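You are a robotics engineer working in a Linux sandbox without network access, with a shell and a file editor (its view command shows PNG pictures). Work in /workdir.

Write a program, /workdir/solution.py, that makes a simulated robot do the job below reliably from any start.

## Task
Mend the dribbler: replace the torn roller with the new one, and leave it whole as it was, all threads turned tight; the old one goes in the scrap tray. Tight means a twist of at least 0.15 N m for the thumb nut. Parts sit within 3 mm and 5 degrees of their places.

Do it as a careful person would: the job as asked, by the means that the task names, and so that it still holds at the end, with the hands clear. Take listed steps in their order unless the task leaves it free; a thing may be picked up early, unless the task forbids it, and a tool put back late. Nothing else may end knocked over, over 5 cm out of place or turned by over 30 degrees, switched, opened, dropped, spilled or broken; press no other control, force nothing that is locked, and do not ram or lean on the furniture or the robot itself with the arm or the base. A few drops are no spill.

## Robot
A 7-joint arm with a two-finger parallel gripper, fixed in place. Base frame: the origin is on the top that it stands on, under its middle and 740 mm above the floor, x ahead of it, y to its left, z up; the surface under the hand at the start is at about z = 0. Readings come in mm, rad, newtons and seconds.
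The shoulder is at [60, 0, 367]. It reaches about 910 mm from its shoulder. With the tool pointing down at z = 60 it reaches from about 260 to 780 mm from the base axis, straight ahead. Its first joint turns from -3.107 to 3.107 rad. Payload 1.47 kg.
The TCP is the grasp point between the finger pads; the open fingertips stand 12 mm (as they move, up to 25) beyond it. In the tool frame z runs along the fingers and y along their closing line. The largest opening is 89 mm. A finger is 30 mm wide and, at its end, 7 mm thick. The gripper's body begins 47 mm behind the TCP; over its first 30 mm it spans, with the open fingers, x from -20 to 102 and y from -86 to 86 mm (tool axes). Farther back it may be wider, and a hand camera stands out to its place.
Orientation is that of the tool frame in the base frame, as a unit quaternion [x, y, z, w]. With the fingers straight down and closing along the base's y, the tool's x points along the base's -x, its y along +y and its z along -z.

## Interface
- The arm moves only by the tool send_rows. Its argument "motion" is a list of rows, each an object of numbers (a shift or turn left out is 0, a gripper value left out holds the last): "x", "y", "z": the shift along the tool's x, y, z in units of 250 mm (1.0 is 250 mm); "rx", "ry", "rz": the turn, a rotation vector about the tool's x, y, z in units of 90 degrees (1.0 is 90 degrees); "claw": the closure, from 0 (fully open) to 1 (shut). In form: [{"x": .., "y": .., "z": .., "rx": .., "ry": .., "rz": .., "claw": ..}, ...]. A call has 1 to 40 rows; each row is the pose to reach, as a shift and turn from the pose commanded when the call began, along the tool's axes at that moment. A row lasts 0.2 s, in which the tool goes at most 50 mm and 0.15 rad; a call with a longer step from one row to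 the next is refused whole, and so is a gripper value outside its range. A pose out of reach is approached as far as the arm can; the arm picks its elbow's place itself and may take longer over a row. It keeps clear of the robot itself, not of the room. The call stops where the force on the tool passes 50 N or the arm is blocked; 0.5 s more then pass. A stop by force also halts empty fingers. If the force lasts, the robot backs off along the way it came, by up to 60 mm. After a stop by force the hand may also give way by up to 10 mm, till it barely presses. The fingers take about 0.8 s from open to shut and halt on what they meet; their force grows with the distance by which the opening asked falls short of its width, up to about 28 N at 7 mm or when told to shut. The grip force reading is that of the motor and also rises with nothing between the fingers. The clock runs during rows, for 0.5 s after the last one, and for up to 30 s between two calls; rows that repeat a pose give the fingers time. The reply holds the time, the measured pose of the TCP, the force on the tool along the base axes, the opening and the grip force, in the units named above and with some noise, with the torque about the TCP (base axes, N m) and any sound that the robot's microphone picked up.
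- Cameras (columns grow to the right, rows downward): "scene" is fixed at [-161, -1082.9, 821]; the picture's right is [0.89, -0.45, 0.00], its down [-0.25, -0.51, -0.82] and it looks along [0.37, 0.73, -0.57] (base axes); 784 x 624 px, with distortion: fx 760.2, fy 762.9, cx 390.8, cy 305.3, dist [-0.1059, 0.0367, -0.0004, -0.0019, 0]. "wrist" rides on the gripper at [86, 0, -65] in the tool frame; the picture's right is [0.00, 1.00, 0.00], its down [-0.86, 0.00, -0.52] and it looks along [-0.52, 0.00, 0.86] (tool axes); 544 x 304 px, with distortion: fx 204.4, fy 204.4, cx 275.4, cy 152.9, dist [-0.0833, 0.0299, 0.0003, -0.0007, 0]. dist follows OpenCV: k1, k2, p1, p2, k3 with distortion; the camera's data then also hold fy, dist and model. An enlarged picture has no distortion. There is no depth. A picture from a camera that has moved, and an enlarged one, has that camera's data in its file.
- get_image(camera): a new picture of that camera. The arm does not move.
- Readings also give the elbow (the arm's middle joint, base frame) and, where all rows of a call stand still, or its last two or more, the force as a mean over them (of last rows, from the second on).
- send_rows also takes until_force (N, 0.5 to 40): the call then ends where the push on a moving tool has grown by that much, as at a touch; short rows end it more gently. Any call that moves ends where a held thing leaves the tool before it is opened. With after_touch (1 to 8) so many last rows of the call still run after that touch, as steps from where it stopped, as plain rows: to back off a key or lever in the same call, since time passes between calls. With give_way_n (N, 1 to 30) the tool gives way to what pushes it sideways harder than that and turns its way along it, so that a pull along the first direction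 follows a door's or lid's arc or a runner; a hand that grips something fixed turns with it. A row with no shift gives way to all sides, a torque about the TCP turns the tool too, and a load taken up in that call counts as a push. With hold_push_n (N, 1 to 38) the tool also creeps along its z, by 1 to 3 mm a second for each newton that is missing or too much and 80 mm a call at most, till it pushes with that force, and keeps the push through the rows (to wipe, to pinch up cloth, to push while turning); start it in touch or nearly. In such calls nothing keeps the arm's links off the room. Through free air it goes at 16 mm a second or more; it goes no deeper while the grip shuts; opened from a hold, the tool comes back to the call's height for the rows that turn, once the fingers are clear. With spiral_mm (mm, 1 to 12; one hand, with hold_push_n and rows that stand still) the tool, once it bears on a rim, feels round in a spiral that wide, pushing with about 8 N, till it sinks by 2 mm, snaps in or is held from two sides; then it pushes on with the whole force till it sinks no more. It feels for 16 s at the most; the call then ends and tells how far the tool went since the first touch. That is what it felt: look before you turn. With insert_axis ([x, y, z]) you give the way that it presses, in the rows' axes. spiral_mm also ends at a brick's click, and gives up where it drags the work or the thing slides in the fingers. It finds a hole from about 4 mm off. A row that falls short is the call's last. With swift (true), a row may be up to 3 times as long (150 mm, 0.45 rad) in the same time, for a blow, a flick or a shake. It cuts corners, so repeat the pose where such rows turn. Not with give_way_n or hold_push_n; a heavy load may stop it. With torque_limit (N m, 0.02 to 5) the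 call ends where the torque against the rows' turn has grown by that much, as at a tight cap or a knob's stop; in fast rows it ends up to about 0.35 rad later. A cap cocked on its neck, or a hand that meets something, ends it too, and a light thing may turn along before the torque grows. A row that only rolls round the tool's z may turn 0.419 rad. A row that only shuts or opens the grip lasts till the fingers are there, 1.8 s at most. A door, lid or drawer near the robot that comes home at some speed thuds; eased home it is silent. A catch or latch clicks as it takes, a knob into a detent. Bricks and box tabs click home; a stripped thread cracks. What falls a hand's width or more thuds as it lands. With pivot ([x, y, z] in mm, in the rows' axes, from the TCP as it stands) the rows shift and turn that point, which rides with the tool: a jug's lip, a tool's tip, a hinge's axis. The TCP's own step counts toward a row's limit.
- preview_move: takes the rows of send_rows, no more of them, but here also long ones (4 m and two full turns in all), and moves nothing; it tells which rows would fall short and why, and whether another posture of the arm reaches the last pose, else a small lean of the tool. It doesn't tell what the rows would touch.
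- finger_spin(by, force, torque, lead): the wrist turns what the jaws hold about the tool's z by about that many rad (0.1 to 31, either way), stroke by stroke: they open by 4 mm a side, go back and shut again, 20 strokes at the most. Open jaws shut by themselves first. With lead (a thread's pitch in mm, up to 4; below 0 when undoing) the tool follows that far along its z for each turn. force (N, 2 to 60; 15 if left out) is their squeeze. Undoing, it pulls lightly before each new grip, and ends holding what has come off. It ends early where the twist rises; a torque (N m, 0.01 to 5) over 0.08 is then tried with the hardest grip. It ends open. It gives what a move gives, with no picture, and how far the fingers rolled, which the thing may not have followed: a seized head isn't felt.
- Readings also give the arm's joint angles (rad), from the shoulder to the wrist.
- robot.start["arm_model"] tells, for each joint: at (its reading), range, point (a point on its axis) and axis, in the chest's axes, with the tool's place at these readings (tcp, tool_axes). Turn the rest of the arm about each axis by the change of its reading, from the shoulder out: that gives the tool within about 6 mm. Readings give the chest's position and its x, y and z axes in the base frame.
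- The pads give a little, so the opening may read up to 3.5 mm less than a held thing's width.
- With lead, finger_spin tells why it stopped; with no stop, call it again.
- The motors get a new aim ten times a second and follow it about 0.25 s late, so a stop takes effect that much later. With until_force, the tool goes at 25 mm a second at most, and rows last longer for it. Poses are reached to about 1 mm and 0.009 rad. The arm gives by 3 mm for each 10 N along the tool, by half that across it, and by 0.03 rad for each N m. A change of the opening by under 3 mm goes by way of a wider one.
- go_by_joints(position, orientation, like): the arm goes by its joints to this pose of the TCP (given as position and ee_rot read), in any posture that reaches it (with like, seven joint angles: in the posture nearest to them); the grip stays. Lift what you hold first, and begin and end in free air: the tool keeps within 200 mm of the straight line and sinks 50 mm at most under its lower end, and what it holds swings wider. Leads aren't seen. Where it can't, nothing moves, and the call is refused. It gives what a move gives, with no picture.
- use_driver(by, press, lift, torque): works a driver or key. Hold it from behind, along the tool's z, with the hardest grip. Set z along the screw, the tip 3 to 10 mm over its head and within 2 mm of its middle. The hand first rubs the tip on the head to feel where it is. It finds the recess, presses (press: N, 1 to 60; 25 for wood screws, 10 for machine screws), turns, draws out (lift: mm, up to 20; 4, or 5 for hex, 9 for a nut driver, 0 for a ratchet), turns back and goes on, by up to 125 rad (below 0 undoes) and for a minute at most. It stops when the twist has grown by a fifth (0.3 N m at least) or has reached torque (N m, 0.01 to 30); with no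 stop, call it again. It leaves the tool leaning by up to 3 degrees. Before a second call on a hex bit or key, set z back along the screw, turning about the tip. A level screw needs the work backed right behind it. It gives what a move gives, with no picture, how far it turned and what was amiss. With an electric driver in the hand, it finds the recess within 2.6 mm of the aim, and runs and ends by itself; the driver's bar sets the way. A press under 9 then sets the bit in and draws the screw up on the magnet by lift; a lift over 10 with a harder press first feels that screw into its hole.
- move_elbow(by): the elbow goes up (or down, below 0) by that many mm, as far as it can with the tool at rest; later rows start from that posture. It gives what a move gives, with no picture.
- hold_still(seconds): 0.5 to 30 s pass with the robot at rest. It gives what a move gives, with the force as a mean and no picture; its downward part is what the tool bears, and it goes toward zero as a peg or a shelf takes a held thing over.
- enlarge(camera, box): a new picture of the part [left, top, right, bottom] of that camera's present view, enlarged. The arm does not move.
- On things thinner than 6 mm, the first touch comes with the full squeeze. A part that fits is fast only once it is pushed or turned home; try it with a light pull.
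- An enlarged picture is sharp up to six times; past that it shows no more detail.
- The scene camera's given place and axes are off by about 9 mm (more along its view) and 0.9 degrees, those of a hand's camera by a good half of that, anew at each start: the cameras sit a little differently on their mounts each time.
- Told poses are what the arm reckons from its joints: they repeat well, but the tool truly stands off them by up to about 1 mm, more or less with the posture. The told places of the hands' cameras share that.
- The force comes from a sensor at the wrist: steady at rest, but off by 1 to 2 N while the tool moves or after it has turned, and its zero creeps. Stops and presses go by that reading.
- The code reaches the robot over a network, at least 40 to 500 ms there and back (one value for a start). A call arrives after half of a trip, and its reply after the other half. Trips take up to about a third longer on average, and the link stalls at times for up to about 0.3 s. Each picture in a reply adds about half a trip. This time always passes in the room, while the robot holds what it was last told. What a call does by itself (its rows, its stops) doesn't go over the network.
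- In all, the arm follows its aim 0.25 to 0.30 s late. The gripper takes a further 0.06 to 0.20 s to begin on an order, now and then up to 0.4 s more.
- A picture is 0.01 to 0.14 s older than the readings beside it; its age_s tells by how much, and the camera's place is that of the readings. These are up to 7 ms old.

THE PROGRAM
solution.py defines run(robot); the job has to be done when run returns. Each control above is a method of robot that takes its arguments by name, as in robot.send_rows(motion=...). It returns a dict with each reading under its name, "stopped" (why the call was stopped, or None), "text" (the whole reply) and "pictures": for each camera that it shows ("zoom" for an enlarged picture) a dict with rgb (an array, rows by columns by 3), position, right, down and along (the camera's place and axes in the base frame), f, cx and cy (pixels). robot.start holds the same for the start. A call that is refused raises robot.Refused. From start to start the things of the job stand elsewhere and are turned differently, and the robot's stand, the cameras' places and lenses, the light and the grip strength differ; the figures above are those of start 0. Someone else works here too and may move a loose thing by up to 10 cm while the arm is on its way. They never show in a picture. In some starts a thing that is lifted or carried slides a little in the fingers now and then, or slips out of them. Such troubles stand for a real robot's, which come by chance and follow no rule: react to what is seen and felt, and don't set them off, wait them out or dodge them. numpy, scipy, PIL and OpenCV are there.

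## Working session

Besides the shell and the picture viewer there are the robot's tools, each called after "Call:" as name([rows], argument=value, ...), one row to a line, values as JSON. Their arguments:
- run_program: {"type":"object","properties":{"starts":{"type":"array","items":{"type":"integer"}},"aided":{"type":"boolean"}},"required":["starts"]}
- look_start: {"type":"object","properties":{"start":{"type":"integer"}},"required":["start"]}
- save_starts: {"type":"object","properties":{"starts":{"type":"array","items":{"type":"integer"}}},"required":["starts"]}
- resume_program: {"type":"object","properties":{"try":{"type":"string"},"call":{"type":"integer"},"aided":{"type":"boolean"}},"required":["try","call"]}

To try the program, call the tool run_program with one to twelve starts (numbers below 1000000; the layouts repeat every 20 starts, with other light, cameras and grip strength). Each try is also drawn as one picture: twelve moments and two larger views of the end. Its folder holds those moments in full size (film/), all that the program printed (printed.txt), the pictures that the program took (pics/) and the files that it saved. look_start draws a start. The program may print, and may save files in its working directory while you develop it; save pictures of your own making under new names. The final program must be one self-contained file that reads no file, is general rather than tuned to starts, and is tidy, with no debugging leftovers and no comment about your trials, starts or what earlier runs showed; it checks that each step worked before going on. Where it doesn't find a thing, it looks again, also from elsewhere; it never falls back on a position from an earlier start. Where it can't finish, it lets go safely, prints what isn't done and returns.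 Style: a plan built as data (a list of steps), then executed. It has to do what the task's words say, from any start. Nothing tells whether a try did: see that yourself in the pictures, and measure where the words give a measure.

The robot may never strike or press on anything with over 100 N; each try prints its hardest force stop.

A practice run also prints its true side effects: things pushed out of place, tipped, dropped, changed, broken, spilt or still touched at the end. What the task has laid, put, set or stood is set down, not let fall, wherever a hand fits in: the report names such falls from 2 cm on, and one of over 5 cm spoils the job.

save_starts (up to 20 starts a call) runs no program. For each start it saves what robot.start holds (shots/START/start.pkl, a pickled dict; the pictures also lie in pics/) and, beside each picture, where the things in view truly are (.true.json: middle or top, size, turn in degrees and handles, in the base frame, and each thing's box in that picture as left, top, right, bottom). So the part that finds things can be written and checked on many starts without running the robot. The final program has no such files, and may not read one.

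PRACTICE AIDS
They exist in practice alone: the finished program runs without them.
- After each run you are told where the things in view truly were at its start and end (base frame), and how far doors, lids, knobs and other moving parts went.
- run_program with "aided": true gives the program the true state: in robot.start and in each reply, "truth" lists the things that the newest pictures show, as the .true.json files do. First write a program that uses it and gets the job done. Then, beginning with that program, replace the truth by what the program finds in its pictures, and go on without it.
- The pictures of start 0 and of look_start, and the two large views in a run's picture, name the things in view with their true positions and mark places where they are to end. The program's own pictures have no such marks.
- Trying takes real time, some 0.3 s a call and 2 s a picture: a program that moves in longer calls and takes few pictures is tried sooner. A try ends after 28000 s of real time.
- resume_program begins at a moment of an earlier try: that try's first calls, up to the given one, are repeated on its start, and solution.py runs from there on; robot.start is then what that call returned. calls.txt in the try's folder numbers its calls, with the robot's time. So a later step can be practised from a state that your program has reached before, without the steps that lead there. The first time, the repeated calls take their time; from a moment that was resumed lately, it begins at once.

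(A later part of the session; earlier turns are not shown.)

View /workdir/m.png

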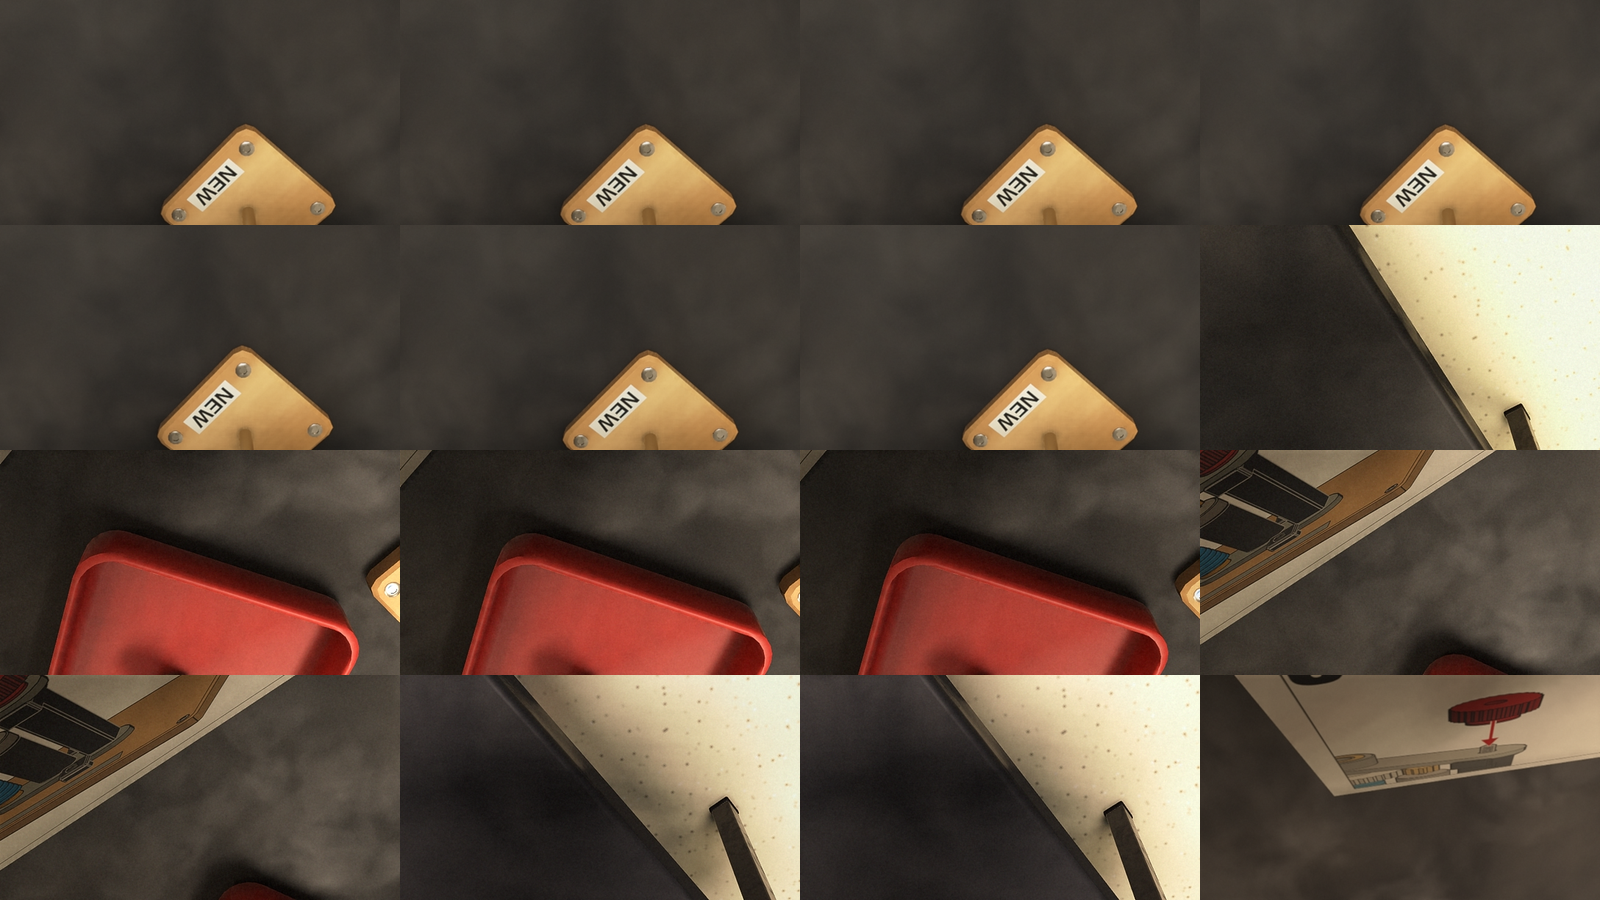

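```bash
cd /workdir && cat mk.sh && wc -l sol_*.py && cat sol_job.py
```

```text
cat sol_vision.py sol_robot.py sol_job.py > final.py
if [ "$1" = final ]; then cp final.py solution.py; else cat final.py devlog.py > solution.py; fi
python3 -c "import solution"; wc -l final.py
  830 sol_job.py
  334 sol_robot.py
  397 sol_vision.py
 1561 total


# ---------------------------------------------------------------- the job

SURVEY = 400.0              # the TCP's height for wide views, well over the leaflet
HIGH = 345.0                # the TCP's height for passing the leaflet
CLEAR = 130.0               # what travels stays this high, over the dribbler
PADS = 16.0                 # from the TCP to the middle of the closed pads
FINGER_CORNER = (-15.0, 0.0, 24.5)      # in the tool frame
CAMERA = (86.0, 0.0, -65.0)  # the wrist camera in the tool frame
LEANS = (0.0, -0.3, 0.25, 0.5, 0.75)    # for gripping near, far or beside something tall
SLANT = 1.05                # the most that the hand can lean over the table
TURNING_TWISTS = np.outer([1.6, 1.9, 1.3, 2.2], [1, -1]).ravel()    # yaws off outward that suit that lean
SNUG, TIGHT = 0.22, 0.27    # N m to reach on the nut, in turn
PROOF = 0.18                # N m that the nut must then bear, safely over the 0.15 asked

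# A held part, how it lay, its place in the tool frame, its yaw less the tool's, and the tool's lean at the grip.
Hold = namedtuple("Hold", "part shape offset turn lean")
# How a part lies, the tool's yaw and lean, how far off the middle it grips, and the room that the hand then has.
Grip = namedtuple("Grip", "lie yaw lean shift room")


def grip_position(lie, yaw, lean=0.0, shift=0.0):
    """The TCP's place that has the pads on a part and their lowest corners as deep as in an upright grip."""
    corner = FINGER_CORNER[2] * (np.cos(lean) - 1) - FINGER_CORNER[0] * abs(np.sin(lean))
    return lie.place + (lie.shape.hang + corner) * UP + (shift - PADS * np.sin(lean)) * heading(yaw)


def extent(shapes):
    """How far any of some shapes runs from its place."""
    return max(max(shape.width / 2 + shape.length, shape.height / 2) for shape in shapes)


def slant_position(lie):
    """The TCP's place that has the lower corners of the slanted fingers on the table beside a part."""
    return lie.place + lie.shape.corner_at * heading(lie.yaw) - tool_axes(lie.yaw, SLANT) @ FINGER_CORNER


class Job:
    def __init__(self, robot):
        self.arm = Arm(robot)
        self.eyes = Eyes(robot, self.arm)
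        self.lookout, self.overviews = None, []     # a place over the dribbler, and the first views from there
        self.vacated = []                           # how loose parts lay in those views
        self.sides = cycle((0.0, 0.7, -0.7))        # each new try at measuring looks from other sides
        self.regrip = False                         # the present grip is not good enough for fitting
        self.balked = []                            # yaws at which the hand failed to get a loose part
        self.dribbler = self.table = self.tray = self.hold = None
        self.loose = {}                             # parts off the dribbler, where they were last known
        self.mounted = set(PARTS) - {NEW}
        self.strayed = set()                        # loose parts that may lie elsewhere, and any way up

    # ---- places

    def seat(self, part):
        along, height = part.seat
        return Lie(part, self.dribbler.place + along * heading(self.dribbler.yaw) + height * UP, self.dribbler.yaw)

    def middle(self):
        return self.dribbler.place + STUD / 2 * heading(self.dribbler.yaw)

    def along(self, pose):
        """Of the two tool yaws along a pose's direction, the one that suits the wrist."""
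        return pose.yaw + np.pi * (np.cos(pose.yaw - self.arm.outward(pose.place)) < 0)

    def in_tray(self, place):
        return within(place, self.tray, np.subtract(TRAY_HALF, 5))

    def support(self, place):
        """The height of what a part would stand on at a place."""
        if within(place, board_of(self.dribbler), BOARD_HALF):
            return BOARD_TOP
        return TRAY_FLOOR if self.in_tray(place) else 0.0

    def grounded(self, place):
        return place * FLAT + self.support(place) * UP

    def heights(self, without):
        return self.table.heights(self.tray, [lie for part, lie in self.loose.items() if part is not without])

    def spot_merits(self, part):
        """For each cell of the table, how well it suits for laying a part down; minus infinity if not at all."""
        table, heights = self.table, self.heights(part)
        low, tall = table.distances((heights > 3) | ~table.seen), table.distances(heights > 70)
        radius = self.arm.radius(table.points)
        merit = np.minimum(np.minimum(low / 70, tall / 120), 1) - apart(table.points, self.middle()) / 2000
        merit[(radius < 290) | (radius > 600) | (low < 45) | table.by_wall(table.points)] = -np.inf
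        if np.isinf(merit.max()):
            raise Failure("there is no free place on the table")
        return merit

    def free_spot(self, part):
        """A bare place near the dribbler with room for the hand."""
        return self.table.points.reshape(-1, 3)[self.spot_merits(part).argmax()]

    def suits_seat(self, shape, turn):
        """Whether a part can be fitted from a grip in which it is turned so far from the tool."""
        twist = wrap(self.dribbler.yaw - turn - self.arm.outward(self.dribbler.place))
        return shape is not PLATE or (abs(np.sin(turn)) < 0.4 and abs(twist) < 2.9)

    def grips_on(self, part, lie, leans):
        shape, outward = lie.shape, self.arm.outward(lie.place)
        count = 2 if shape.length and shape is not PLATE else 40
        yaws = (lie.yaw if shape.length else outward) + np.arange(count) * 2 * np.pi / count
        ways = [way for way in product(yaws, leans, (0, -8, 8)) if abs(wrap(way[0] - outward)) < 2.9]
        poses = [(grip_position(lie, *way), tool_axes(*way[:2])) for way in ways]
        rooms = self.table.hand_room(self.heights(part), poses, shape.width + 16)
        return [Grip(lie, *way, room) for way, room in zip(ways, rooms)]

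    def grip_cost(self, grip, heights):
        (shape, place, facing), yaw, lean, shift, room = grip
        camera = grip_position(*grip[:4]) + tool_axes(yaw, lean) @ CAMERA + 35 * UP
        hidden = self.table.meets_sight(heights, camera, place + shape.height / 2 * UP)
        awry = 10 * abs(np.sin(yaw - facing)) + 25 * (not self.suits_seat(shape, facing - yaw))
        balks = sum(abs(np.sin(yaw - other)) < 0.25 for other in self.balked)
        cramped = 40 * (room < 4) - min(room, 25) - 2 * min(room, 0)
        return (3 * abs(wrap(yaw - self.arm.outward(place))) + 2 * abs(shift) + 25 * bool(lean) + 20 * abs(lean)
                + 0.2 * shape.width + awry * (shape is PLATE) + 20 * (balks + hidden) + cramped)

    def roomiest_grip(self, part, lie, leans=LEANS):
        """The best grip on a part that is in reach."""
        grips = self.grips_on(part, lie, leans) + (self.grips_on(part, end_on(lie), leans) if lie.shape.span else [])
        heights = self.heights(part)
        for grip in sorted(grips, key=lambda grip: self.grip_cost(grip, heights)):
            if self.arm.reaches(grip_position(*grip[:4]), grip.yaw, grip.lean):
                return grip
        raise Failure(f"the {part.name} is out of reach")

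    def roomiest_turn(self, part, lies):
        """Of some ways for a fallen part to lie, the best for turning it over, if the arm can do so in any."""
        shape = lies[0].shape
        stages = [[(slant_position(lie) + rise * UP, lie.yaw, lean)
                   for rise, lean in ((0, SLANT), (shape.length, SLANT - shape.turn))] for lie in lies]
        poses = [(position, tool_axes(yaw, lean)) for pair in stages for position, yaw, lean in pair]
        heights = np.maximum(self.heights(part), HIGH * self.table.wall)
        room = self.table.hand_room(heights, poses, shape.width + 16).reshape(-1, 2).min(axis=1)
        for i in np.argsort(-np.minimum(room, 30), kind="stable")[:60]:
            if room[i] > 15 and all(self.arm.at_ease(*stage) for stage in stages[i]):
                return lies[i]
        return None

    def turning_place(self, part, shape, turn):
        """A bare place and a yaw where a fallen part, held at a turn from the tool, can be put and turned over."""
        merits, spots = self.spot_merits(part)[::5, ::5].ravel(), self.table.points[::5, ::5].reshape(-1, 3)
        merits[abs(self.arm.radius(spots) - 460) > 110] = -np.inf
        lies = [Lie(shape, spots[i], self.arm.outward(spots[i]) + twist) for i in np.argsort(-merits)[:250]
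                for twist in TURNING_TWISTS if np.isfinite(merits[i]) and abs(wrap(twist - turn)) < 2.8]
        lie = lies and self.roomiest_turn(part, lies)
        if not lie:
            raise Failure(f"there is no room to turn the {part.name} over")
        return lie

    # ---- moving about

    def clear_height(self):
        return CLEAR + (self.hold.shape.hang if self.hold else 25)

    def travel(self, position, yaw, lean=0.0, opening=None):
        """Go over everything to above a position."""
        arm = self.arm
        height = self.clear_height()
        if arm.aim[0][2] < height - 1:
            arm.to_height(height)
        if arm.twisted:
            arm.wind_to(np.clip(arm.joints[6], -2, 2))
            arm.to_height(SURVEY)
            arm.swing(self.lookout, arm.outward(self.lookout))
        arm.right_elbow()
        goal = position * FLAT + max(height, position[2]) * UP
        if self.table and self.table.hand_room(self.table.fixed, arm.route(goal, yaw, lean), 40).min() < 25:
            arm.to_height(HIGH)
            arm.move(goal * FLAT + HIGH * UP, yaw, lean)
        arm.move(goal, yaw, lean, opening)

    def view_from_above(self, place, height, twist=0.0):
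        """Bring the wrist camera high over a place, as far as the arm easily reaches."""
        arm, outward = self.arm, self.arm.outward(place)
        radius = np.clip(arm.radius(place), 330, 600)
        lean = np.clip((arm.radius(place) - radius) / 400, -0.35, 0.5) * np.cos(twist)
        self.travel(arm.shoulder + radius * heading(outward) + height * UP, outward + twist, lean)
        return self.eyes.look()

    def overview(self):
        views = []
        for lean in (0.0, 0.5):
            self.travel(self.lookout, self.arm.outward(self.lookout), lean, Arm.FULL_OPENING)
            self.arm.rest()
            views.append(self.eyes.look())
        return views

    # ---- finding things

    def find_dribbler(self):
        arm = self.arm
        arm.to_height(SURVEY)
        for camera, twist in (("scene", None), ("wrist", None), ("wrist", 0.0), ("scene", None),
                              ("wrist", 1.6), ("wrist", -1.6)):
            if twist is not None:
                arm.swing(arm.aim[0], arm.outward(arm.position) + twist)
            view = self.eyes.look(camera)
            for guess in view.spot(BOARD, "red", 108, arm.shoulder, 750, 5, ALL_ROUND, 8):
                board = guess.place + BOARD[None, :, :3] * [0.8, 0.8, 1] @ turned(guess.yaw).T
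                if guess.score < 0.4 or view.share("red", board) > 0.3:
                    continue
                self.dribbler = self.confirm_dribbler(guess.place, camera)
                if self.dribbler:
                    return
        raise Failure("the dribbler is not in sight")

    def confirm_dribbler(self, stud, camera):
        """The dribbler's pose, if a close picture shows the nut there and the bush beside it."""
        view = self.eyes.zoom(stud + 105 * UP, 75, camera)
        nut = view.match(NUT.outline, stud * FLAT + NUT.seat[1] * UP, 20)
        places = grid(nut.place * FLAT + PLATE.seat[1] * UP, STUD + 5, 0.8)
        places = places[abs(apart(places, nut.place) - STUD) < 5]
        for bush in view.guesses(BUSH, places, [0.0], 0.45 * view.scale(nut.place), 1):
            if min(nut.score, bush.score) > 0.35 and nut.score + bush.score > 0.85:
                return Pose(bush.place * FLAT, bearing(nut.place - bush.place))
        return None

    def measure_dribbler(self):
        """View the dribbler from all sides, which also shows how the wrist camera truly sits."""
        arm, eyes, side = self.arm, self.eyes, next(self.sides)
        self.lookout, outward = self.middle() + SURVEY * UP, arm.outward(self.middle())
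        arm.to_height(SURVEY)
        arm.swing(self.lookout, outward)
        self.overviews = self.overview()
        for twist in (side, 1.6 + side, -1.6 + side):
            arm.move(self.lookout, outward + twist, 0.0)
            guesses = eyes.look().spot(BOARD, "red", 108, self.seat(NUT).place * FLAT, 70, 3,
                                       self.dribbler.yaw + np.radians(np.arange(-24, 25, 4)))
            seen = guesses and self.confirm_dribbler(guesses[0].place, "wrist")
            if seen:
                break
        else:
            raise Failure("the dribbler is not under the hand")
        self.dribbler = seen
        middle, outward, shots = self.middle(), arm.outward(self.middle()) + side, []
        for height, twist, radius in ((260, 0, 58), (170, 2.0, 46), (170, 0, 46), (170, -2.0, 46)):
            arm.move(middle + height * UP - 10 * heading(outward + twist), outward + twist, 0.0, opening=50)
            arm.rest()
            shots.append((eyes.zoom(self.middle() + 108 * UP, radius).picture, arm.position, arm.axes))
            if len(shots) == 1:
                self.dribbler = eyes.calibrate([shots[0][0]], self.dribbler)
        eyes.tie_to_arm(shots)
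        self.dribbler = eyes.calibrate([shot[0] for shot in shots], self.dribbler)

    def survey(self):
        """Map the table, and find the tray and the new roller before anything is undone."""
        self.overviews = [View(view.picture, self.eyes.corrections["wrist"]) for view in self.overviews]
        self.table = Table(self.overviews, self.dribbler)
        self.find_tray(self.middle(), self.overviews)
        roller = self.search_part(NEW, [NEW], self.middle())
        if not roller:
            raise Failure("the new roller is not in sight")
        self.loose[NEW], self.vacated = roller, [roller]

    def search(self, finder, around, views=(), side=0.0):
        """Try a finder on the given views, then on new ones from several places; None if it finds nothing."""
        def more():
            for view in views:
                yield view, "wrist"
            yield self.view_from_above(around, 300, side), "wrist"
            yield self.eyes.look("scene"), "scene"
            for twist in (1.7, -1.7):
                yield self.view_from_above(around, SURVEY, twist), "wrist"
                yield self.eyes.look("scene"), "scene"

        return next(filter(None, (finder(view, camera) for view, camera in more())), None)

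    def find_tray(self, around, views=()):
        tray = self.search(self.tray_in, around, views)
        if not tray:
            raise Failure("the scrap tray is not in sight")
< truncated lines 283-496 >
...fset, turn, arm.lean), []
        self.regrip = np.linalg.norm(offset - part.hang * UP) > 4.5 or not self.suits_seat(part, turn)
        if part in self.mounted:
            if arm.to_height(PIN_TOP + 4 + part.hang, step=5, until_force=15):
                self.hold = None
                raise Failure(f"the {part.name} does not come off")
            self.mounted.remove(part)
        self.loose.pop(part, None)
        self.strayed.discard(part)
        arm.to_height(self.clear_height())

    def turn_over(self, part):
        """Grip a fallen part aslant, tip the hand the other way and set it down; tell whether there was room."""
        shape, place, yaw = self.loose[part]
        yaws = [yaw] if shape.length else self.arm.outward(place) + TURNING_TWISTS
        lies = [Lie(shape, place, yaw) for yaw in yaws]
        if part in (TORN, NEW):     # a roller's ends are alike
            lies.append(Lie(shape, place + 20 * heading(yaw), yaw + np.pi))
        lie = place[2] == 0 and self.roomiest_turn(part, lies)
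        if lie:
            self.lose(part, lie.place - (0 if part is PLATE else 30) * heading(lie.yaw))
            self.balked = [lie.yaw]
            self.tip(lie)
            self.balked = []
        return bool(lie)

    def tip(self, lie):
        arm, shape, position = self.arm, lie.shape, slant_position(lie)
        self.travel(position, lie.yaw, 0.0, shape.width + 16)
        try:
            arm.move(arm.aim[0], lean=SLANT)
            arm.to_height(position[2] + shape.height + 10)
            if arm.feel_to(position[2] - 5, 4) and arm.position[2] > position[2] + 5:
                raise Failure(f"the slanted hand met something over the {shape.name}")
            arm.shift(1.5 * UP)
            arm.grip(shape.width)
            arm.to_height(55 + shape.length)
            arm.move(arm.aim[0], lean=SLANT - shape.turn)
        finally:
            if arm.held_width:
                arm.feel_to(15, 4)
            arm.open(shape.width + 16)
            arm.to_height(self.clear_height())
            arm.move(arm.aim[0], lean=0.0)

    def tool_for(self, place):
        """Where the tool, turned as it is now, has the held part's foot at a place."""
        return place - self.arm.aim[1] @ self.hold.offset

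    def set_down(self, place, yaw, tilt=0.0):
        """Stand the held part on what is at a place, and let go."""
        arm, (part, shape, offset, turn, lean) = self.arm, self.hold
        self.travel(place - tool_axes(yaw, lean + tilt) @ offset, yaw, lean + tilt)
        level = self.tool_for(place)[2]
        slide = max(shape.height - shape.hang + FINGER_CORNER[2] - 1, 12)    # the most that it can have sunk
        arm.to_height(level + 35)
        if not arm.feel_to(place[2] + 15, 4) or arm.position[2] > level + slide:
            self.table.avoid(place)
            raise Failure(f"the {part.name} did not come to rest at the expected height")
        self.loose[part] = Lie(shape, place, arm.yaw + turn)
        self.hold = None
        arm.open(shape.width + 16)
        arm.to_height(place[2] + shape.height + 50)

    def park(self, part):
        """Take a part and stand it on a free place."""
        self.take(part)
        spot, (_, shape, _, turn, lean) = self.free_spot(part), self.hold
        if shape.length and abs(lean) < 0.1:
            yaw = self.along(Pose(spot, self.dribbler.yaw))
        else:
            yaw = self.roomiest_grip(part, Lie(replace(shape, length=0, span=0), spot, 0.0), [lean]).yaw
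        self.set_down(spot - shape.length / 2 * heading(yaw + turn), yaw)
        found = self.sight(self.loose[part], 16)
        if not found:
            self.strayed.add(part)
            raise Failure(f"the {part.name} is not standing where it was put")
        self.loose[part] = found

    def scrap(self, part):
        """Set a part down in the tray."""
        arm = self.arm
        self.take(part)
        if abs(self.hold.lean) > 0.1 or self.hold.shape is not part:
            self.park(part)
            self.take(part)
        self.find_tray(self.tray.place)
        outward = arm.outward(self.tray.place)
        radius = arm.radius(self.tray.place)
        spot = self.tray.place + np.clip(np.clip(radius, 280, 640) - radius, -34, 34) * heading(outward)
        self.set_down(spot + TRAY_FLOOR * UP, outward, -0.11 if arm.radius(spot) < 260 else 0.0)
        self.find_tray(self.tray.place)
        if not self.in_tray(spot):
            self.strayed.add(part)
            raise Failure(f"the tray is no longer around the place of the {part.name}")

    # ---- fitting parts

    def check_hold(self):
        """See whether the held part is still square in the fingers, and note how far it has slid and turned."""
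        arm, (part, _, offset, turn, _) = self.arm, self.hold
        arm.rest()
        found = self.sight(Lie(part, arm.position + arm.axes @ offset, arm.yaw + turn), 10)
        if not found:
            return False
        ahead, aside, _ = arm.axes.T @ (found.place - arm.position) - offset
        # Seen from the camera's side, a part that has sunk looks shifted toward that side.
        slide = ahead * (CAMERA[2] + part.height - offset[2]) / (offset[0] + ahead - CAMERA[0]) if ahead > 1.2 else 0
        self.hold = self.hold._replace(offset=offset + [0, 0, slide], turn=found.yaw - arm.yaw)
        return -1.5 < ahead < 7 and abs(aside) < 1.5

    def hold_over(self, seat, yaw):
        hand = seat.yaw - self.hold.turn if seat.shape.length else self.along(seat) if yaw is None else yaw
        self.travel(seat.place - tool_axes(hand) @ self.hold.offset, hand)

    def bring(self, part, yaw=None):
        """Hold a part over its seat, square in the fingers."""
        for _ in range(3):
            self.take(part)
            if self.hold.shape is part and not self.regrip:
                self.hold_over(self.seat(part), yaw)
                if self.check_hold():
                    self.hold_over(self.seat(part), yaw)
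                    return
            self.park(part)
            self.strayed.add(part)
        raise Failure(f"the {part.name} does not stay square in the fingers")

    def seek_bore(self, level, force):
        self.arm.send([self.arm.aim] * 3, hold_push_n=8, spiral_mm=4)
        self.arm.move(self.arm.aim[0], lean=0.0)        # the spiral leaves the tool leaning a little
        self.arm.feel_to(level - 5, force)

    def lower_on_pin(self, part, foot, force):
        """Lower the held part over its pin until its foot is at a height, feeling for the bore if need be."""
        arm = self.arm
        level = self.tool_for(foot * UP)[2]
        arm.to_height(self.tool_for((PIN_TOP + 7) * UP)[2])
        arm.feel_to(level - 5, force)
        for slack in (1.7, 3.0):
            if arm.position[2] > level + slack:
                self.seek_bore(level, force)
        if not -3.5 < arm.position[2] - level < 3.0:
            self.regrip = True
            raise Failure(f"the {part.name} does not go home")

    def fit(self, part):
        """Put a part on its seat and push it home."""
        self.bring(part)
        self.lower_on_pin(part, part.seat[1], 8)
        self.hold = None
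        self.mounted.add(part)
        self.arm.open(part.width + 16)
        self.arm.to_height(CLEAR + 25)

    # ---- the thread

    def comes_free(self):
        """Try the gripped nut with a light pull."""
        arm = self.arm
        height = arm.aim[0][2]
        arm.to_height(height + 3)
        if arm.position[2] > height + 1.8:
            return True
        arm.to_height(height)
        return False

    def unscrew(self):
        arm, seat = self.arm, self.seat(NUT)
        if NUT not in self.mounted:
            return
        self.travel(seat.place, arm.outward(seat.place) - 2.3, 0.0, NUT.width + 12)
        arm.wind_to(2.3)
        level = seat.place[2] + NUT.hang
        if arm.feel_to(level, 8) and arm.position[2] > level + 3:
            raise Failure("the fingers met something on their way down to the nut")
        for stroke in range(14):
            arm.grip(NUT.width)
            arm.shift(UP)
            arm.roll(-4.6)
            risen = min((stroke + 1) * PITCH * 4.6 / (2 * np.pi), THREAD + 0.5)
            arm.move(seat.place + (NUT.hang + risen) * UP)
            if self.comes_free():
                self.lift(NUT, Lie(NUT, seat.place * FLAT + (arm.position[2] - NUT.hang) * UP, arm.yaw))
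                return
            arm.open(NUT.width + 10)
            arm.wind_to(2.3)
        raise Failure("the nut does not come off")

    def start_nut(self):
        """Set the nut on the stud and turn it until the thread holds it."""
        arm, seat = self.arm, self.seat(NUT)
        self.bring(NUT, arm.outward(seat.place) + 2.2)
        self.lower_on_pin(NUT, seat.place[2] + THREAD, 5)
        for _ in range(3):
            arm.to_height(arm.position[2] - 1.5)
            arm.roll(2.2 - arm.joints[6], torque_limit=0.1)
            arm.to_height(arm.position[2])
            if not self.comes_free():
                self.hold = None
                self.mounted.add(NUT)
                arm.open(NUT.width + 10)
                return
            arm.wind_to(-2.2)
            arm.feel_to(arm.position[2] - 8, 5)
            self.seek_bore(arm.position[2], 5)
        self.regrip = True
        raise Failure("the thread does not take the nut")

    def regrip_nut(self, risen, wrist):
        arm, seat = self.arm, self.seat(NUT)
        if apart(arm.position, seat.place) > 5 or arm.position[2] > CLEAR + 10:
            self.travel(seat.place, arm.outward(seat.place) - wrist, 0.0, NUT.width + 12)
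        arm.wind_to(wrist)
        arm.move(seat.place + (NUT.hang + risen) * UP, lean=0.0, step=10)
        arm.grip(NUT.width)

    def twist_nut(self, angle, torque):
        """Turn the nut slowly with a fresh grip, up to a torque; returns the twist that it bore."""
        arm = self.arm
        self.regrip_nut(0, -0.4)
        stopped, loaded = arm.roll(angle, step=0.02, torque_limit=torque), arm.twist
        arm.open(NUT.width + 10)
        return torque if stopped else loaded - arm.twist

    def run_down_nut(self):
        """Turn the nut stroke by stroke until it bears on the plate."""
        arm = self.arm
        for stroke in range(18):
            self.regrip_nut(max(THREAD - 0.56 * (stroke + 1), 0), -2.2)
            arm.shift(-0.6 * UP)
            stopped = arm.roll(4.4, torque_limit=0.13)
            arm.open(NUT.width + 10)
            # The sensor's zero shifts over a long stroke, so a short one has to bear the stop out.
            if stopped and self.twist_nut(0.78, SNUG) > 0.06:
                return
        raise Failure("the nut does not come down on the plate")

    def tighten_nut(self):
        self.twist_nut(0.78, TIGHT)
        if all(self.twist_nut(0.2, PROOF) < PROOF for _ in range(3)):
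            self.run_down_nut()
            raise Failure("the nut still gave way under the twist")

    def inspect(self):
        """Draw the hand clear and see that the nut and the plate are down in their places."""
        arm = self.arm
        self.travel(self.middle() + 170 * UP, arm.outward(self.middle()) + next(self.sides), 0.0, 50)
        for part in (NUT, PLATE):
            seat = self.seat(part)
            view = self.eyes.zoom(seat.place + part.height * UP, 24)
            found = view.match(BUSH if part is PLATE else part.outline, seat.place, 8)
            if found.score < 0.8 * part.clarity or apart(found.place, seat.place) > 1.5:
                raise Failure(f"the {part.name} is not down in its place")
        arm.to_height(CLEAR + 130)

    # ---- trouble

    def recover(self):
        """Come back to a safe state: over everything, with a free part held or with open fingers."""
        arm = self.arm
        if self.hold and not arm.held_width:
            part, self.hold = self.hold.part, None
            self.lose(part, arm.position)
            if apart(arm.position, self.seat(part).place) < 8:
                self.mounted.add(part)      # it has likely slid down its pin
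        if not self.hold and arm.opening > 2:
            arm.open(max(arm.opening, 20) + 12)
        if arm.position[2] < self.clear_height():
            arm.to_height(self.clear_height(), step=15)

    def put_away(self):
        if self.hold:
            spot = self.free_spot(self.hold.part)
            self.set_down(spot, self.arm.outward(spot))

    def withdraw(self):
        if self.arm.held_width:
            self.arm.feel_to(15, 4)
        self.hold = None
        self.arm.open(max(self.arm.opening, 20) + 12)
        self.arm.to_height(max(self.arm.position[2], CLEAR + 130))


# The steps after a vital one depend on it.
Step = namedtuple("Step", "title action parts vital", defaults=((), True))

PLAN = [
    Step("find the dribbler", Job.find_dribbler),
    Step("measure the dribbler", Job.measure_dribbler),
    Step("find the tray and the new roller", Job.survey),
    Step("unscrew the thumb nut", Job.unscrew),
    Step("lay the thumb nut aside", Job.park, [NUT]),
    Step("lay the side plate aside", Job.park, [PLATE]),
    Step("lay the drive gear aside", Job.park, [GEAR]),
    Step("take the torn roller off", Job.take, [TORN]),
    Step("put the torn roller in the scrap tray", Job.scrap, [TORN], vital=False),
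    Step("fit the new roller", Job.fit, [NEW]),
    Step("fit the drive gear", Job.fit, [GEAR]),
    Step("fit the side plate", Job.fit, [PLATE]),
    Step("start the thumb nut on its thread", Job.start_nut),
    Step("run the thumb nut down", Job.run_down_nut),
    Step("tighten the thumb nut", Job.tighten_nut),
    Step("check the dribbler with the hand clear", Job.inspect),
]
TRIES = 6


def attempt(robot, title, action, *arguments):
    """Run an action and tell whether it worked."""
    try:
        action(*arguments)
    except (Failure, robot.Refused) as trouble:
        print(f"{title}: {trouble}")
        return False
    return True


def carry_out(robot, job, step):
    """Try a step until it works or has hit something twice. If it fails, end with the hand empty and clear."""
    job.arm.bumps = 0
    for _ in range(TRIES):
        if attempt(robot, step.title, step.action, job, *step.parts):
            return True
        any(attempt(robot, "draw back", job.recover) for _ in range(2))
        if job.arm.bumps > 1:
            break
    any(attempt(robot, "set down what is held", job.put_away) for _ in range(TRIES))
    attempt(robot, "let go", job.withdraw)
    return False


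def run(robot):
    job, undone = Job(robot), []
    for index, step in enumerate(PLAN):
        if not carry_out(robot, job, step):
            undone += PLAN[index:] if step.vital else [step]
            if step.vital:
                break
    if undone:
        print("Not done: " + "; ".join(step.title for step in undone))
    else:
        print("The dribbler is mended and the torn roller is in the scrap tray.")
```

```bash
cd /workdir && cat sol_robot.py
```

```text
# ---------------------------------------------------------------- the arm

class Arm:
    """Moves the tool to poses given as position, yaw and lean, and watches what it holds."""

    FULL_OPENING = 88.9

    def __init__(self, robot):
        self.robot = robot
        self.model = {key: np.array(value) for key, value in robot.start["arm_model"].items()}
        self.chest = np.array(robot.start["chest position"]), np.array(robot.start["chest axes"]).T
        self.shoulder = (self.chest[0] + self.chest[1] @ self.model["point"][0]) * FLAT
        self.held_width = None
        self.bumps = 0
        self.read(robot.start)

    def read(self, reply, aim=None):
        """Take in a reply. Without an aim, the commanded pose is the measured one."""
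        self.position = np.array(reply["position"], float)
        self.axes = Rotation.from_quat(reply["ee_rot"]).as_matrix()
        self.joints = np.array(reply["joint angles"])
        self.elbow = np.array(reply["elbow"], float)
        self.opening = reply["grip_width"]
        self.twist = reply["wrist_torque"][2]
        self.aim = aim or (self.position, self.axes)
        if self.held_width and abs(self.opening - self.held_width) > 4:
            self.held_width = None
            raise Failure("the part slipped out of the fingers")

    @property
    def yaw(self):
        return bearing(self.aim[1][:, 1]) + np.pi / 2

    @property
    def lean(self):
        return np.arcsin(self.aim[1][2, 0])

    @property
    def twisted(self):
        """Whether the upper arm or the forearm has rolled round, as a far lean of the tool can make them."""
        return abs(self.joints[[2, 4]]).max() > 2.1

    def outward(self, position):
        """The yaw that has the camera on the far side, with the wrist in mid range."""
        return bearing(position - self.shoulder)

    def radius(self, position):
        return apart(position, self.shoulder)

    def forward(self, joints):
        model = self.model
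        axes = model["axis"] / np.linalg.norm(model["axis"], axis=1)[:, None]
        turn, shift = np.eye(3), np.zeros(3)
        for step, point in zip(Rotation.from_rotvec(axes * (joints - model["at"])[:, None]).as_matrix(),
                               model["point"]):
            shift, turn = shift + turn @ (point - step @ point), turn @ step
        origin, chest = self.chest
        return origin + chest @ (turn @ model["tcp"] + shift), chest @ turn @ model["tool_axes"].T

    def posture(self, position, yaw, lean=0.0):
        """Joint angles with the elbow upright for a pose, and whether they reach it."""
        axes, (low, high) = tool_axes(yaw, lean), self.model["range"].T

        def miss(joints):
            at, facing = self.forward(joints)
            return np.r_[at - position, 200 * Rotation.from_matrix(facing @ axes.T).as_rotvec(), 3 * joints[2]]

        outward = self.outward(position)
        first = np.clip([outward, 0.3, 0, 1.7, 0, 1.2, wrap(outward - yaw)], low + 0.01, high - 0.01)
        result = least_squares(miss, first, bounds=(low, high))
        return result.x, np.linalg.norm(result.fun[:6]) < 1

    def at_ease(self, position, yaw, lean):
        """Whether a pose is reached with the elbow upright and the wrist clear of its limits."""
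        joints, reached = self.posture(position, yaw, lean)
        sideways = abs(lean * np.sin(yaw - self.outward(position))) > 0.05      # this needs a bent wrist
        return reached and abs(joints[2]) < 0.15 and abs(joints[6]) < 2.97 and (joints[5] > 0.3 or not sideways)

    def reaches(self, position, yaw, lean):
        """Whether a pose and the air over it are in easy reach, with the wrist clear of the robot's body."""
        if self.radius(position - 300 * tool_axes(yaw, lean)[:, 2]) < 255:
            return False
        beyond = position + 12 * heading(self.outward(position))
        return all(self.at_ease(beyond + rise * UP, yaw, lean) for rise in (0, 130))

    def swing(self, position, yaw):
        """Go by the joints into the plain posture for an upright pose."""
        axes = tool_axes(yaw)
        reply = self.robot.go_by_joints(position=position.tolist(),
                                        orientation=Rotation.from_matrix(axes).as_quat().tolist(),
                                        like=self.posture(position, yaw)[0].tolist())
        self.read(reply, None if reply["stopped"] else (position, axes))

    def right_elbow(self):
        """Raise the elbow if it has wandered aside, where it could meet a wall."""
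        if abs((self.elbow - self.shoulder) @ heading(self.outward(self.position) + np.pi / 2)) > 70:
            reply = self.robot.move_elbow(by=200)
            self.read(reply, None if reply["stopped"] else self.aim)

    def send(self, poses, opening=None, **options):
        """Run through poses; tell whether a stop that the options ask for ended the call."""
        origin, axes = self.aim
        rows = []
        for position, facing in poses:
            shift = axes.T @ (position - origin) / 250
            turn = Rotation.from_matrix(axes.T @ facing).as_rotvec() / (np.pi / 2)
            rows.append(dict(zip(("x", "y", "z", "rx", "ry", "rz"), map(float, np.r_[shift, turn]))))
            if opening is not None:
                rows[-1]["claw"] = float(np.clip(1 - opening / self.FULL_OPENING, 0, 1))
        return self.send_rows(rows, poses[-1], **options)

    def send_rows(self, rows, end, **options):
        origin = self.aim[0]
        reply = self.robot.send_rows(motion=rows, **options)
        stop, short = reply["stopped"] or "", "out of reach" in reply["text"]
        if "as far along as the tool got" in reply["text"]:
            way = (end[0] - origin) / max(np.linalg.norm(end[0] - origin), 1e-6)
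            end = origin + way * (way @ (reply["position"] - origin)), end[1]
        elif stop or short or "hold_push_n" in options:
            end = None
        self.bumps += "passed its limit" in stop
        self.read(reply, end)
        if short:
            raise Failure("a pose is out of reach")
        if stop and not (options and ("asked" in stop or "hold_push_n" in options)):
            raise Failure(f"the arm was stopped: {stop}")
        return bool(stop)

    def route(self, position, yaw=None, lean=None, step=40.0):
        """Poses on a straight line, turning the way round that keeps the wrist within its range."""
        origin, turn = self.aim[0], 0.0
        if yaw is not None:
            outward = self.outward(origin)
            twist = self.joints[6] + wrap(outward - self.yaw - self.joints[6])
            turn = wrap(self.outward(position) - outward) + twist - wrap(self.outward(position) - yaw)
        tip = 0.0 if lean is None else lean - self.lean
        count = int(np.ceil(max(np.linalg.norm(position - origin) / step, np.hypot(turn, tip) / 0.13, 1)))
        return [(origin + t * (position - origin), tool_axes(self.yaw + t * turn, self.lean + t * tip))
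                for t in np.arange(1, count + 1) / count]

    def move(self, position, yaw=None, lean=None, opening=None, step=40.0, **options):
        poses = self.route(position, yaw, lean, step)
        size = 40 if yaw is None else 20        # keeps the turn of one call under half a round
        return any(self.send(poses[i:i + size], opening, **options) for i in range(0, len(poses), size))

    def shift(self, way, **options):
        return self.move(self.aim[0] + way, **options)

    def to_height(self, z, **options):
        return self.move(self.aim[0] * FLAT + z * UP, **options)

    def feel_to(self, z, force):
        """Go slowly to a height; tell whether something was touched on the way."""
        return self.to_height(z, step=4, until_force=force)

    def roll(self, angle, step=0.41, **options):
        """Roll about the fingers' axis; above zero is the way that tightens."""
        count = max(int(np.ceil(abs(angle) / step)), 1)
        rows = [{"rz": float(angle * (i + 1) / count / (np.pi / 2))} for i in range(count)]
        return self.send_rows(rows, (self.aim[0], self.aim[1] @ turned(angle)), **options)

    def wind_to(self, wrist):
        self.right_elbow()
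        self.roll(wrist - self.joints[6])

    def open(self, width):
        self.held_width = None
        self.send([self.aim], width)

    def rest(self):
        self.send([self.aim])

    def grip(self, width):
        self.send([self.aim], 0)
        if abs(self.opening - width) > 2.5:
            raise Failure(f"the fingers closed to {self.opening:.0f} mm instead of {width:.0f} mm")
        self.held_width = width


# ---------------------------------------------------------------- the cameras

class Eyes:
    def __init__(self, robot, arm):
        self.robot, self.arm = robot, arm
        self.lenses = robot.start["pictures"]
        self.start = arm.position, arm.axes
        self.corrections = {"wrist": np.zeros(9), "scene": np.zeros(9)}

    def look(self, camera="wrist"):
        return View(self.robot.get_image(camera=camera)["pictures"][camera], self.corrections[camera])

    def zoom(self, point, radius, camera="wrist"):
        """An enlarged picture of what lies within a radius of a point."""
        wide = View(self.lenses[camera], self.corrections[camera])
        if camera == "wrist":
            point = self.start[0] + self.start[1] @ self.arm.axes.T @ (point - self.arm.position)
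        half = wide.size / wide.size[1] * np.clip(radius * wide.scale(point), wide.size[1] / 12, wide.size[1] / 2)
        centre = np.clip(wide.project(point), half, wide.size - half)
        box = [int(round(edge)) for edge in (*(centre - half), *(centre + half))]
        return View(self.robot.enlarge(camera=camera, box=box)["pictures"]["zoom"], self.corrections[camera])

    def tie_to_arm(self, shots):
        """Find how the wrist camera's told place stands off the arm's readings, from shots at several yaws."""
        rows = np.vstack([np.c_[axes, np.eye(3, 2)] for _, _, axes in shots])
        offsets = np.concatenate([picture["position"] - position for picture, position, _ in shots])
        self.corrections["wrist"][6:8] = -np.linalg.lstsq(rows, offsets, rcond=None)[0][3:]

    def calibrate(self, pictures, dribbler):
        """Fit the wrist camera's mount and the dribbler's pose to pictures of the nut and the bush."""
        def view(picture, x):
            return View(picture, np.r_[x[:6], self.corrections["wrist"][6:]])

        def marks(x):
            return np.array([[*x[6:8], 0]]) + [STUD * heading(x[8]) + (NUT.seat[1] + NUT.height) * UP,
                                               (PLATE.seat[1] + PLATE.height) * UP]

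        def misses(x):
            out = [0.2 * x[:6] / [4, 4, 8, 0.008, 0.008, 0.008]]
            for picture, index, pixel in seen:
                camera, mark = view(picture, x), marks(x)[index]
                out.append((camera.project(mark) - pixel) / camera.scale(mark))
            return np.concatenate(out)

        x = np.r_[self.corrections["wrist"][:6], dribbler.place[:2], dribbler.yaw]
        for reach in (14, 5):
            seen = []
            for picture in pictures:
                for index, (outline, top) in enumerate(((NUT.outline, NUT.height), (BUSH, PLATE.height))):
                    found = view(picture, x).match(outline, marks(x)[index] - top * UP, reach)
                    if found.score > 0.35:
                        seen.append((picture, index, view(picture, x).project(found.place + top * UP)))
            x = least_squares(misses, x, loss="soft_l1", f_scale=0.3,
                              x_scale=[1, 1, 1, 0.005, 0.005, 0.005, 1, 1, 0.02]).x
        agreeing = np.sum(np.linalg.norm(misses(x)[6:].reshape(-1, 2), axis=1) < 0.8)
        if agreeing < 2 * len(pictures) - len(pictures) // 3:
            raise Failure("the views of the dribbler do not agree")
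        self.corrections["wrist"][:6] = x[:6]
        return Pose(np.r_[x[6:8], 0.0], x[8])


# ---------------------------------------------------------------- room on the table

class Table:
    """Heights of what stands around the dribbler, on a grid."""

    CELL, REACH = 4.0, 480.0
    LEVELS = np.arange(4.5, 280, 8)

    def __init__(self, views, dribbler):
        self.points = grid(dribbler.place, self.REACH, self.CELL)
        board = board_of(dribbler)
        self.seen, busy = np.zeros((2, *self.points.shape[:2]), bool)
        for view in views:
            shown = view.shows(self.points)
            rgb = cv2.GaussianBlur(view.sample(view.picture["rgb"], self.points), (0, 0), 0.8) + 10
            level, warmth = rgb.max(axis=2), np.log(rgb[..., 0] / rgb[..., 2])
            near = shown & (apart(self.points, dribbler.place) < 230)
            bare = near & (level < np.median(level[near]))
            other = (abs(warmth - np.median(warmth[bare])) > 0.17) | (level > 2 * np.median(level[bare]))
            loose = view.sample(view.coloured("red") | view.coloured("blue"), self.points) > 0.3
            busy |= shown & other & ~ndimage.binary_dilation(loose, iterations=3)
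            self.seen |= shown
        busy &= ~within(self.points, board, np.add(BOARD_HALF, 20))
        busy = ndimage.binary_opening(busy, iterations=1)
        busy = ndimage.binary_fill_holes(busy | ndimage.binary_closing(busy, iterations=6))
        # There may be a wall where the map ends, and where the bare table ends behind the dribbler.
        self.backward = heading(board.yaw + np.pi / 2)
        self.rear = board.place + 300 * self.backward
        self.wall = (busy | ~self.seen) & ((self.points - self.rear) @ self.backward > 0)
        self.wall[[0, -1]] = self.wall[:, [0, -1]] = True
        # Unknown things are taken to rise from their edges; only the leaflet is tall.
        self.fixed = 1.8 * self.distances(~busy)
        self.leaflet = np.zeros_like(self.fixed)
        found = max((view.match(LEAFLET, board.place + 160 * self.backward, 200,
                                board.yaw + np.radians(np.arange(-30, 31, 2.5)), step=8) for view in views),
                    key=lambda sighting: sighting.score)
        if found.score > 0.4:
            along, back, _ = np.moveaxis((self.points - found.place) @ turned(found.yaw), 2, 0)
            under = (abs(along) < LEAFLET_HALF + 5) & (back > -5) & (back < LEAFLET_DEPTH + 5)
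            self.leaflet = under * LEAFLET_TOP[2] * np.minimum((back + 8) / LEAFLET_TOP[1], 1)
            self.fixed = np.maximum(np.minimum(self.fixed, 25), self.leaflet)
            self.rear = found.place + LEAFLET_DEPTH * self.backward
        for pose, half, height in ((board, BOARD_HALF, BOARD_TOP), (board, (42, 18), NUT.seat[1] + NUT.height),
                                   (Pose(np.array([0.0, 43, 0]), 0.0), (142, 177), 102)):    # the robot's stand
            self.fixed = np.maximum(self.fixed, height * within(self.points, pose, half))

    def by_wall(self, points):
        """Whether points lie so far back that the hand could meet a wall there."""
        return (self.rear - points) @ self.backward < 120

    def avoid(self, place):
        self.seen &= apart(self.points, place) > 25

    def heights(self, tray, lies):
        """The map with the tray and the loose parts in it."""
        rim = within(self.points, tray, TRAY_HALF) & ~within(self.points, tray, np.subtract(TRAY_HALF, 8))
        heights = np.maximum.reduce([self.fixed, TRAY_RIM * rim, TRAY_FLOOR * within(self.points, tray, TRAY_HALF)])
        for shape, place, yaw in lies:
            middle = Pose(place + shape.length / 2 * heading(yaw), yaw)
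            covered = within(self.points, middle, ((shape.width + shape.length) / 2, shape.width / 2))
            heights = np.maximum(heights, (place[2] + shape.height) * covered)
        return heights

    def at(self, heights, points):
        cells = np.moveaxis((points - self.points[0, 0])[..., :2], -1, 0) / self.CELL
        return ndimage.map_coordinates(heights, cells, order=0, cval=99)

    def meets_sight(self, heights, eye, point):
        """Whether the line of sight through a point meets anything taller than the board."""
        ray = eye + np.outer((eye[2] - self.LEVELS) / (eye[2] - point[2]), point - eye)
        return np.any(self.at(heights, ray) > np.maximum(self.LEVELS, BOARD_TOP))

    def distances(self, blocked):
        return self.CELL * ndimage.distance_transform_edt(~blocked)

    def hand_room(self, heights, poses, opening):
        """For each pose of the tool, how far the hand stays from everything."""
        gap = opening / 2
        sections = ((22, -15, 15, gap + 8), (0, -15, 15, gap + 20), (-20, -20, 20, gap + 42),
                    (-47, -40, 40, gap + 42), (-47, 0, 105, 28), (-95, -85, 105, 60),
                    *((z, -60, 60, 60) for z in (-145, -195, -245, -295)))
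        hand = np.array([(x, y, z) for z, back, front, side in sections
                         for x in np.linspace(back, front, 12) for y in np.linspace(-side, side, 12)])
        free = np.array([self.distances(heights > level) for level in self.LEVELS])
        room = []
        for position, axes in poses:
            points = position + hand @ axes.T
            layers = np.maximum(np.searchsorted(self.LEVELS, points[:, 2]) - 1, 0)
            cells = (points - self.points[0, 0])[:, :2] / self.CELL
            gaps = ndimage.map_coordinates(free, [layers, *cells.T], order=1, mode="nearest")
            room.append(gaps.min() - 0.3 * np.sum(gaps < 1))
        return np.array(room)
```

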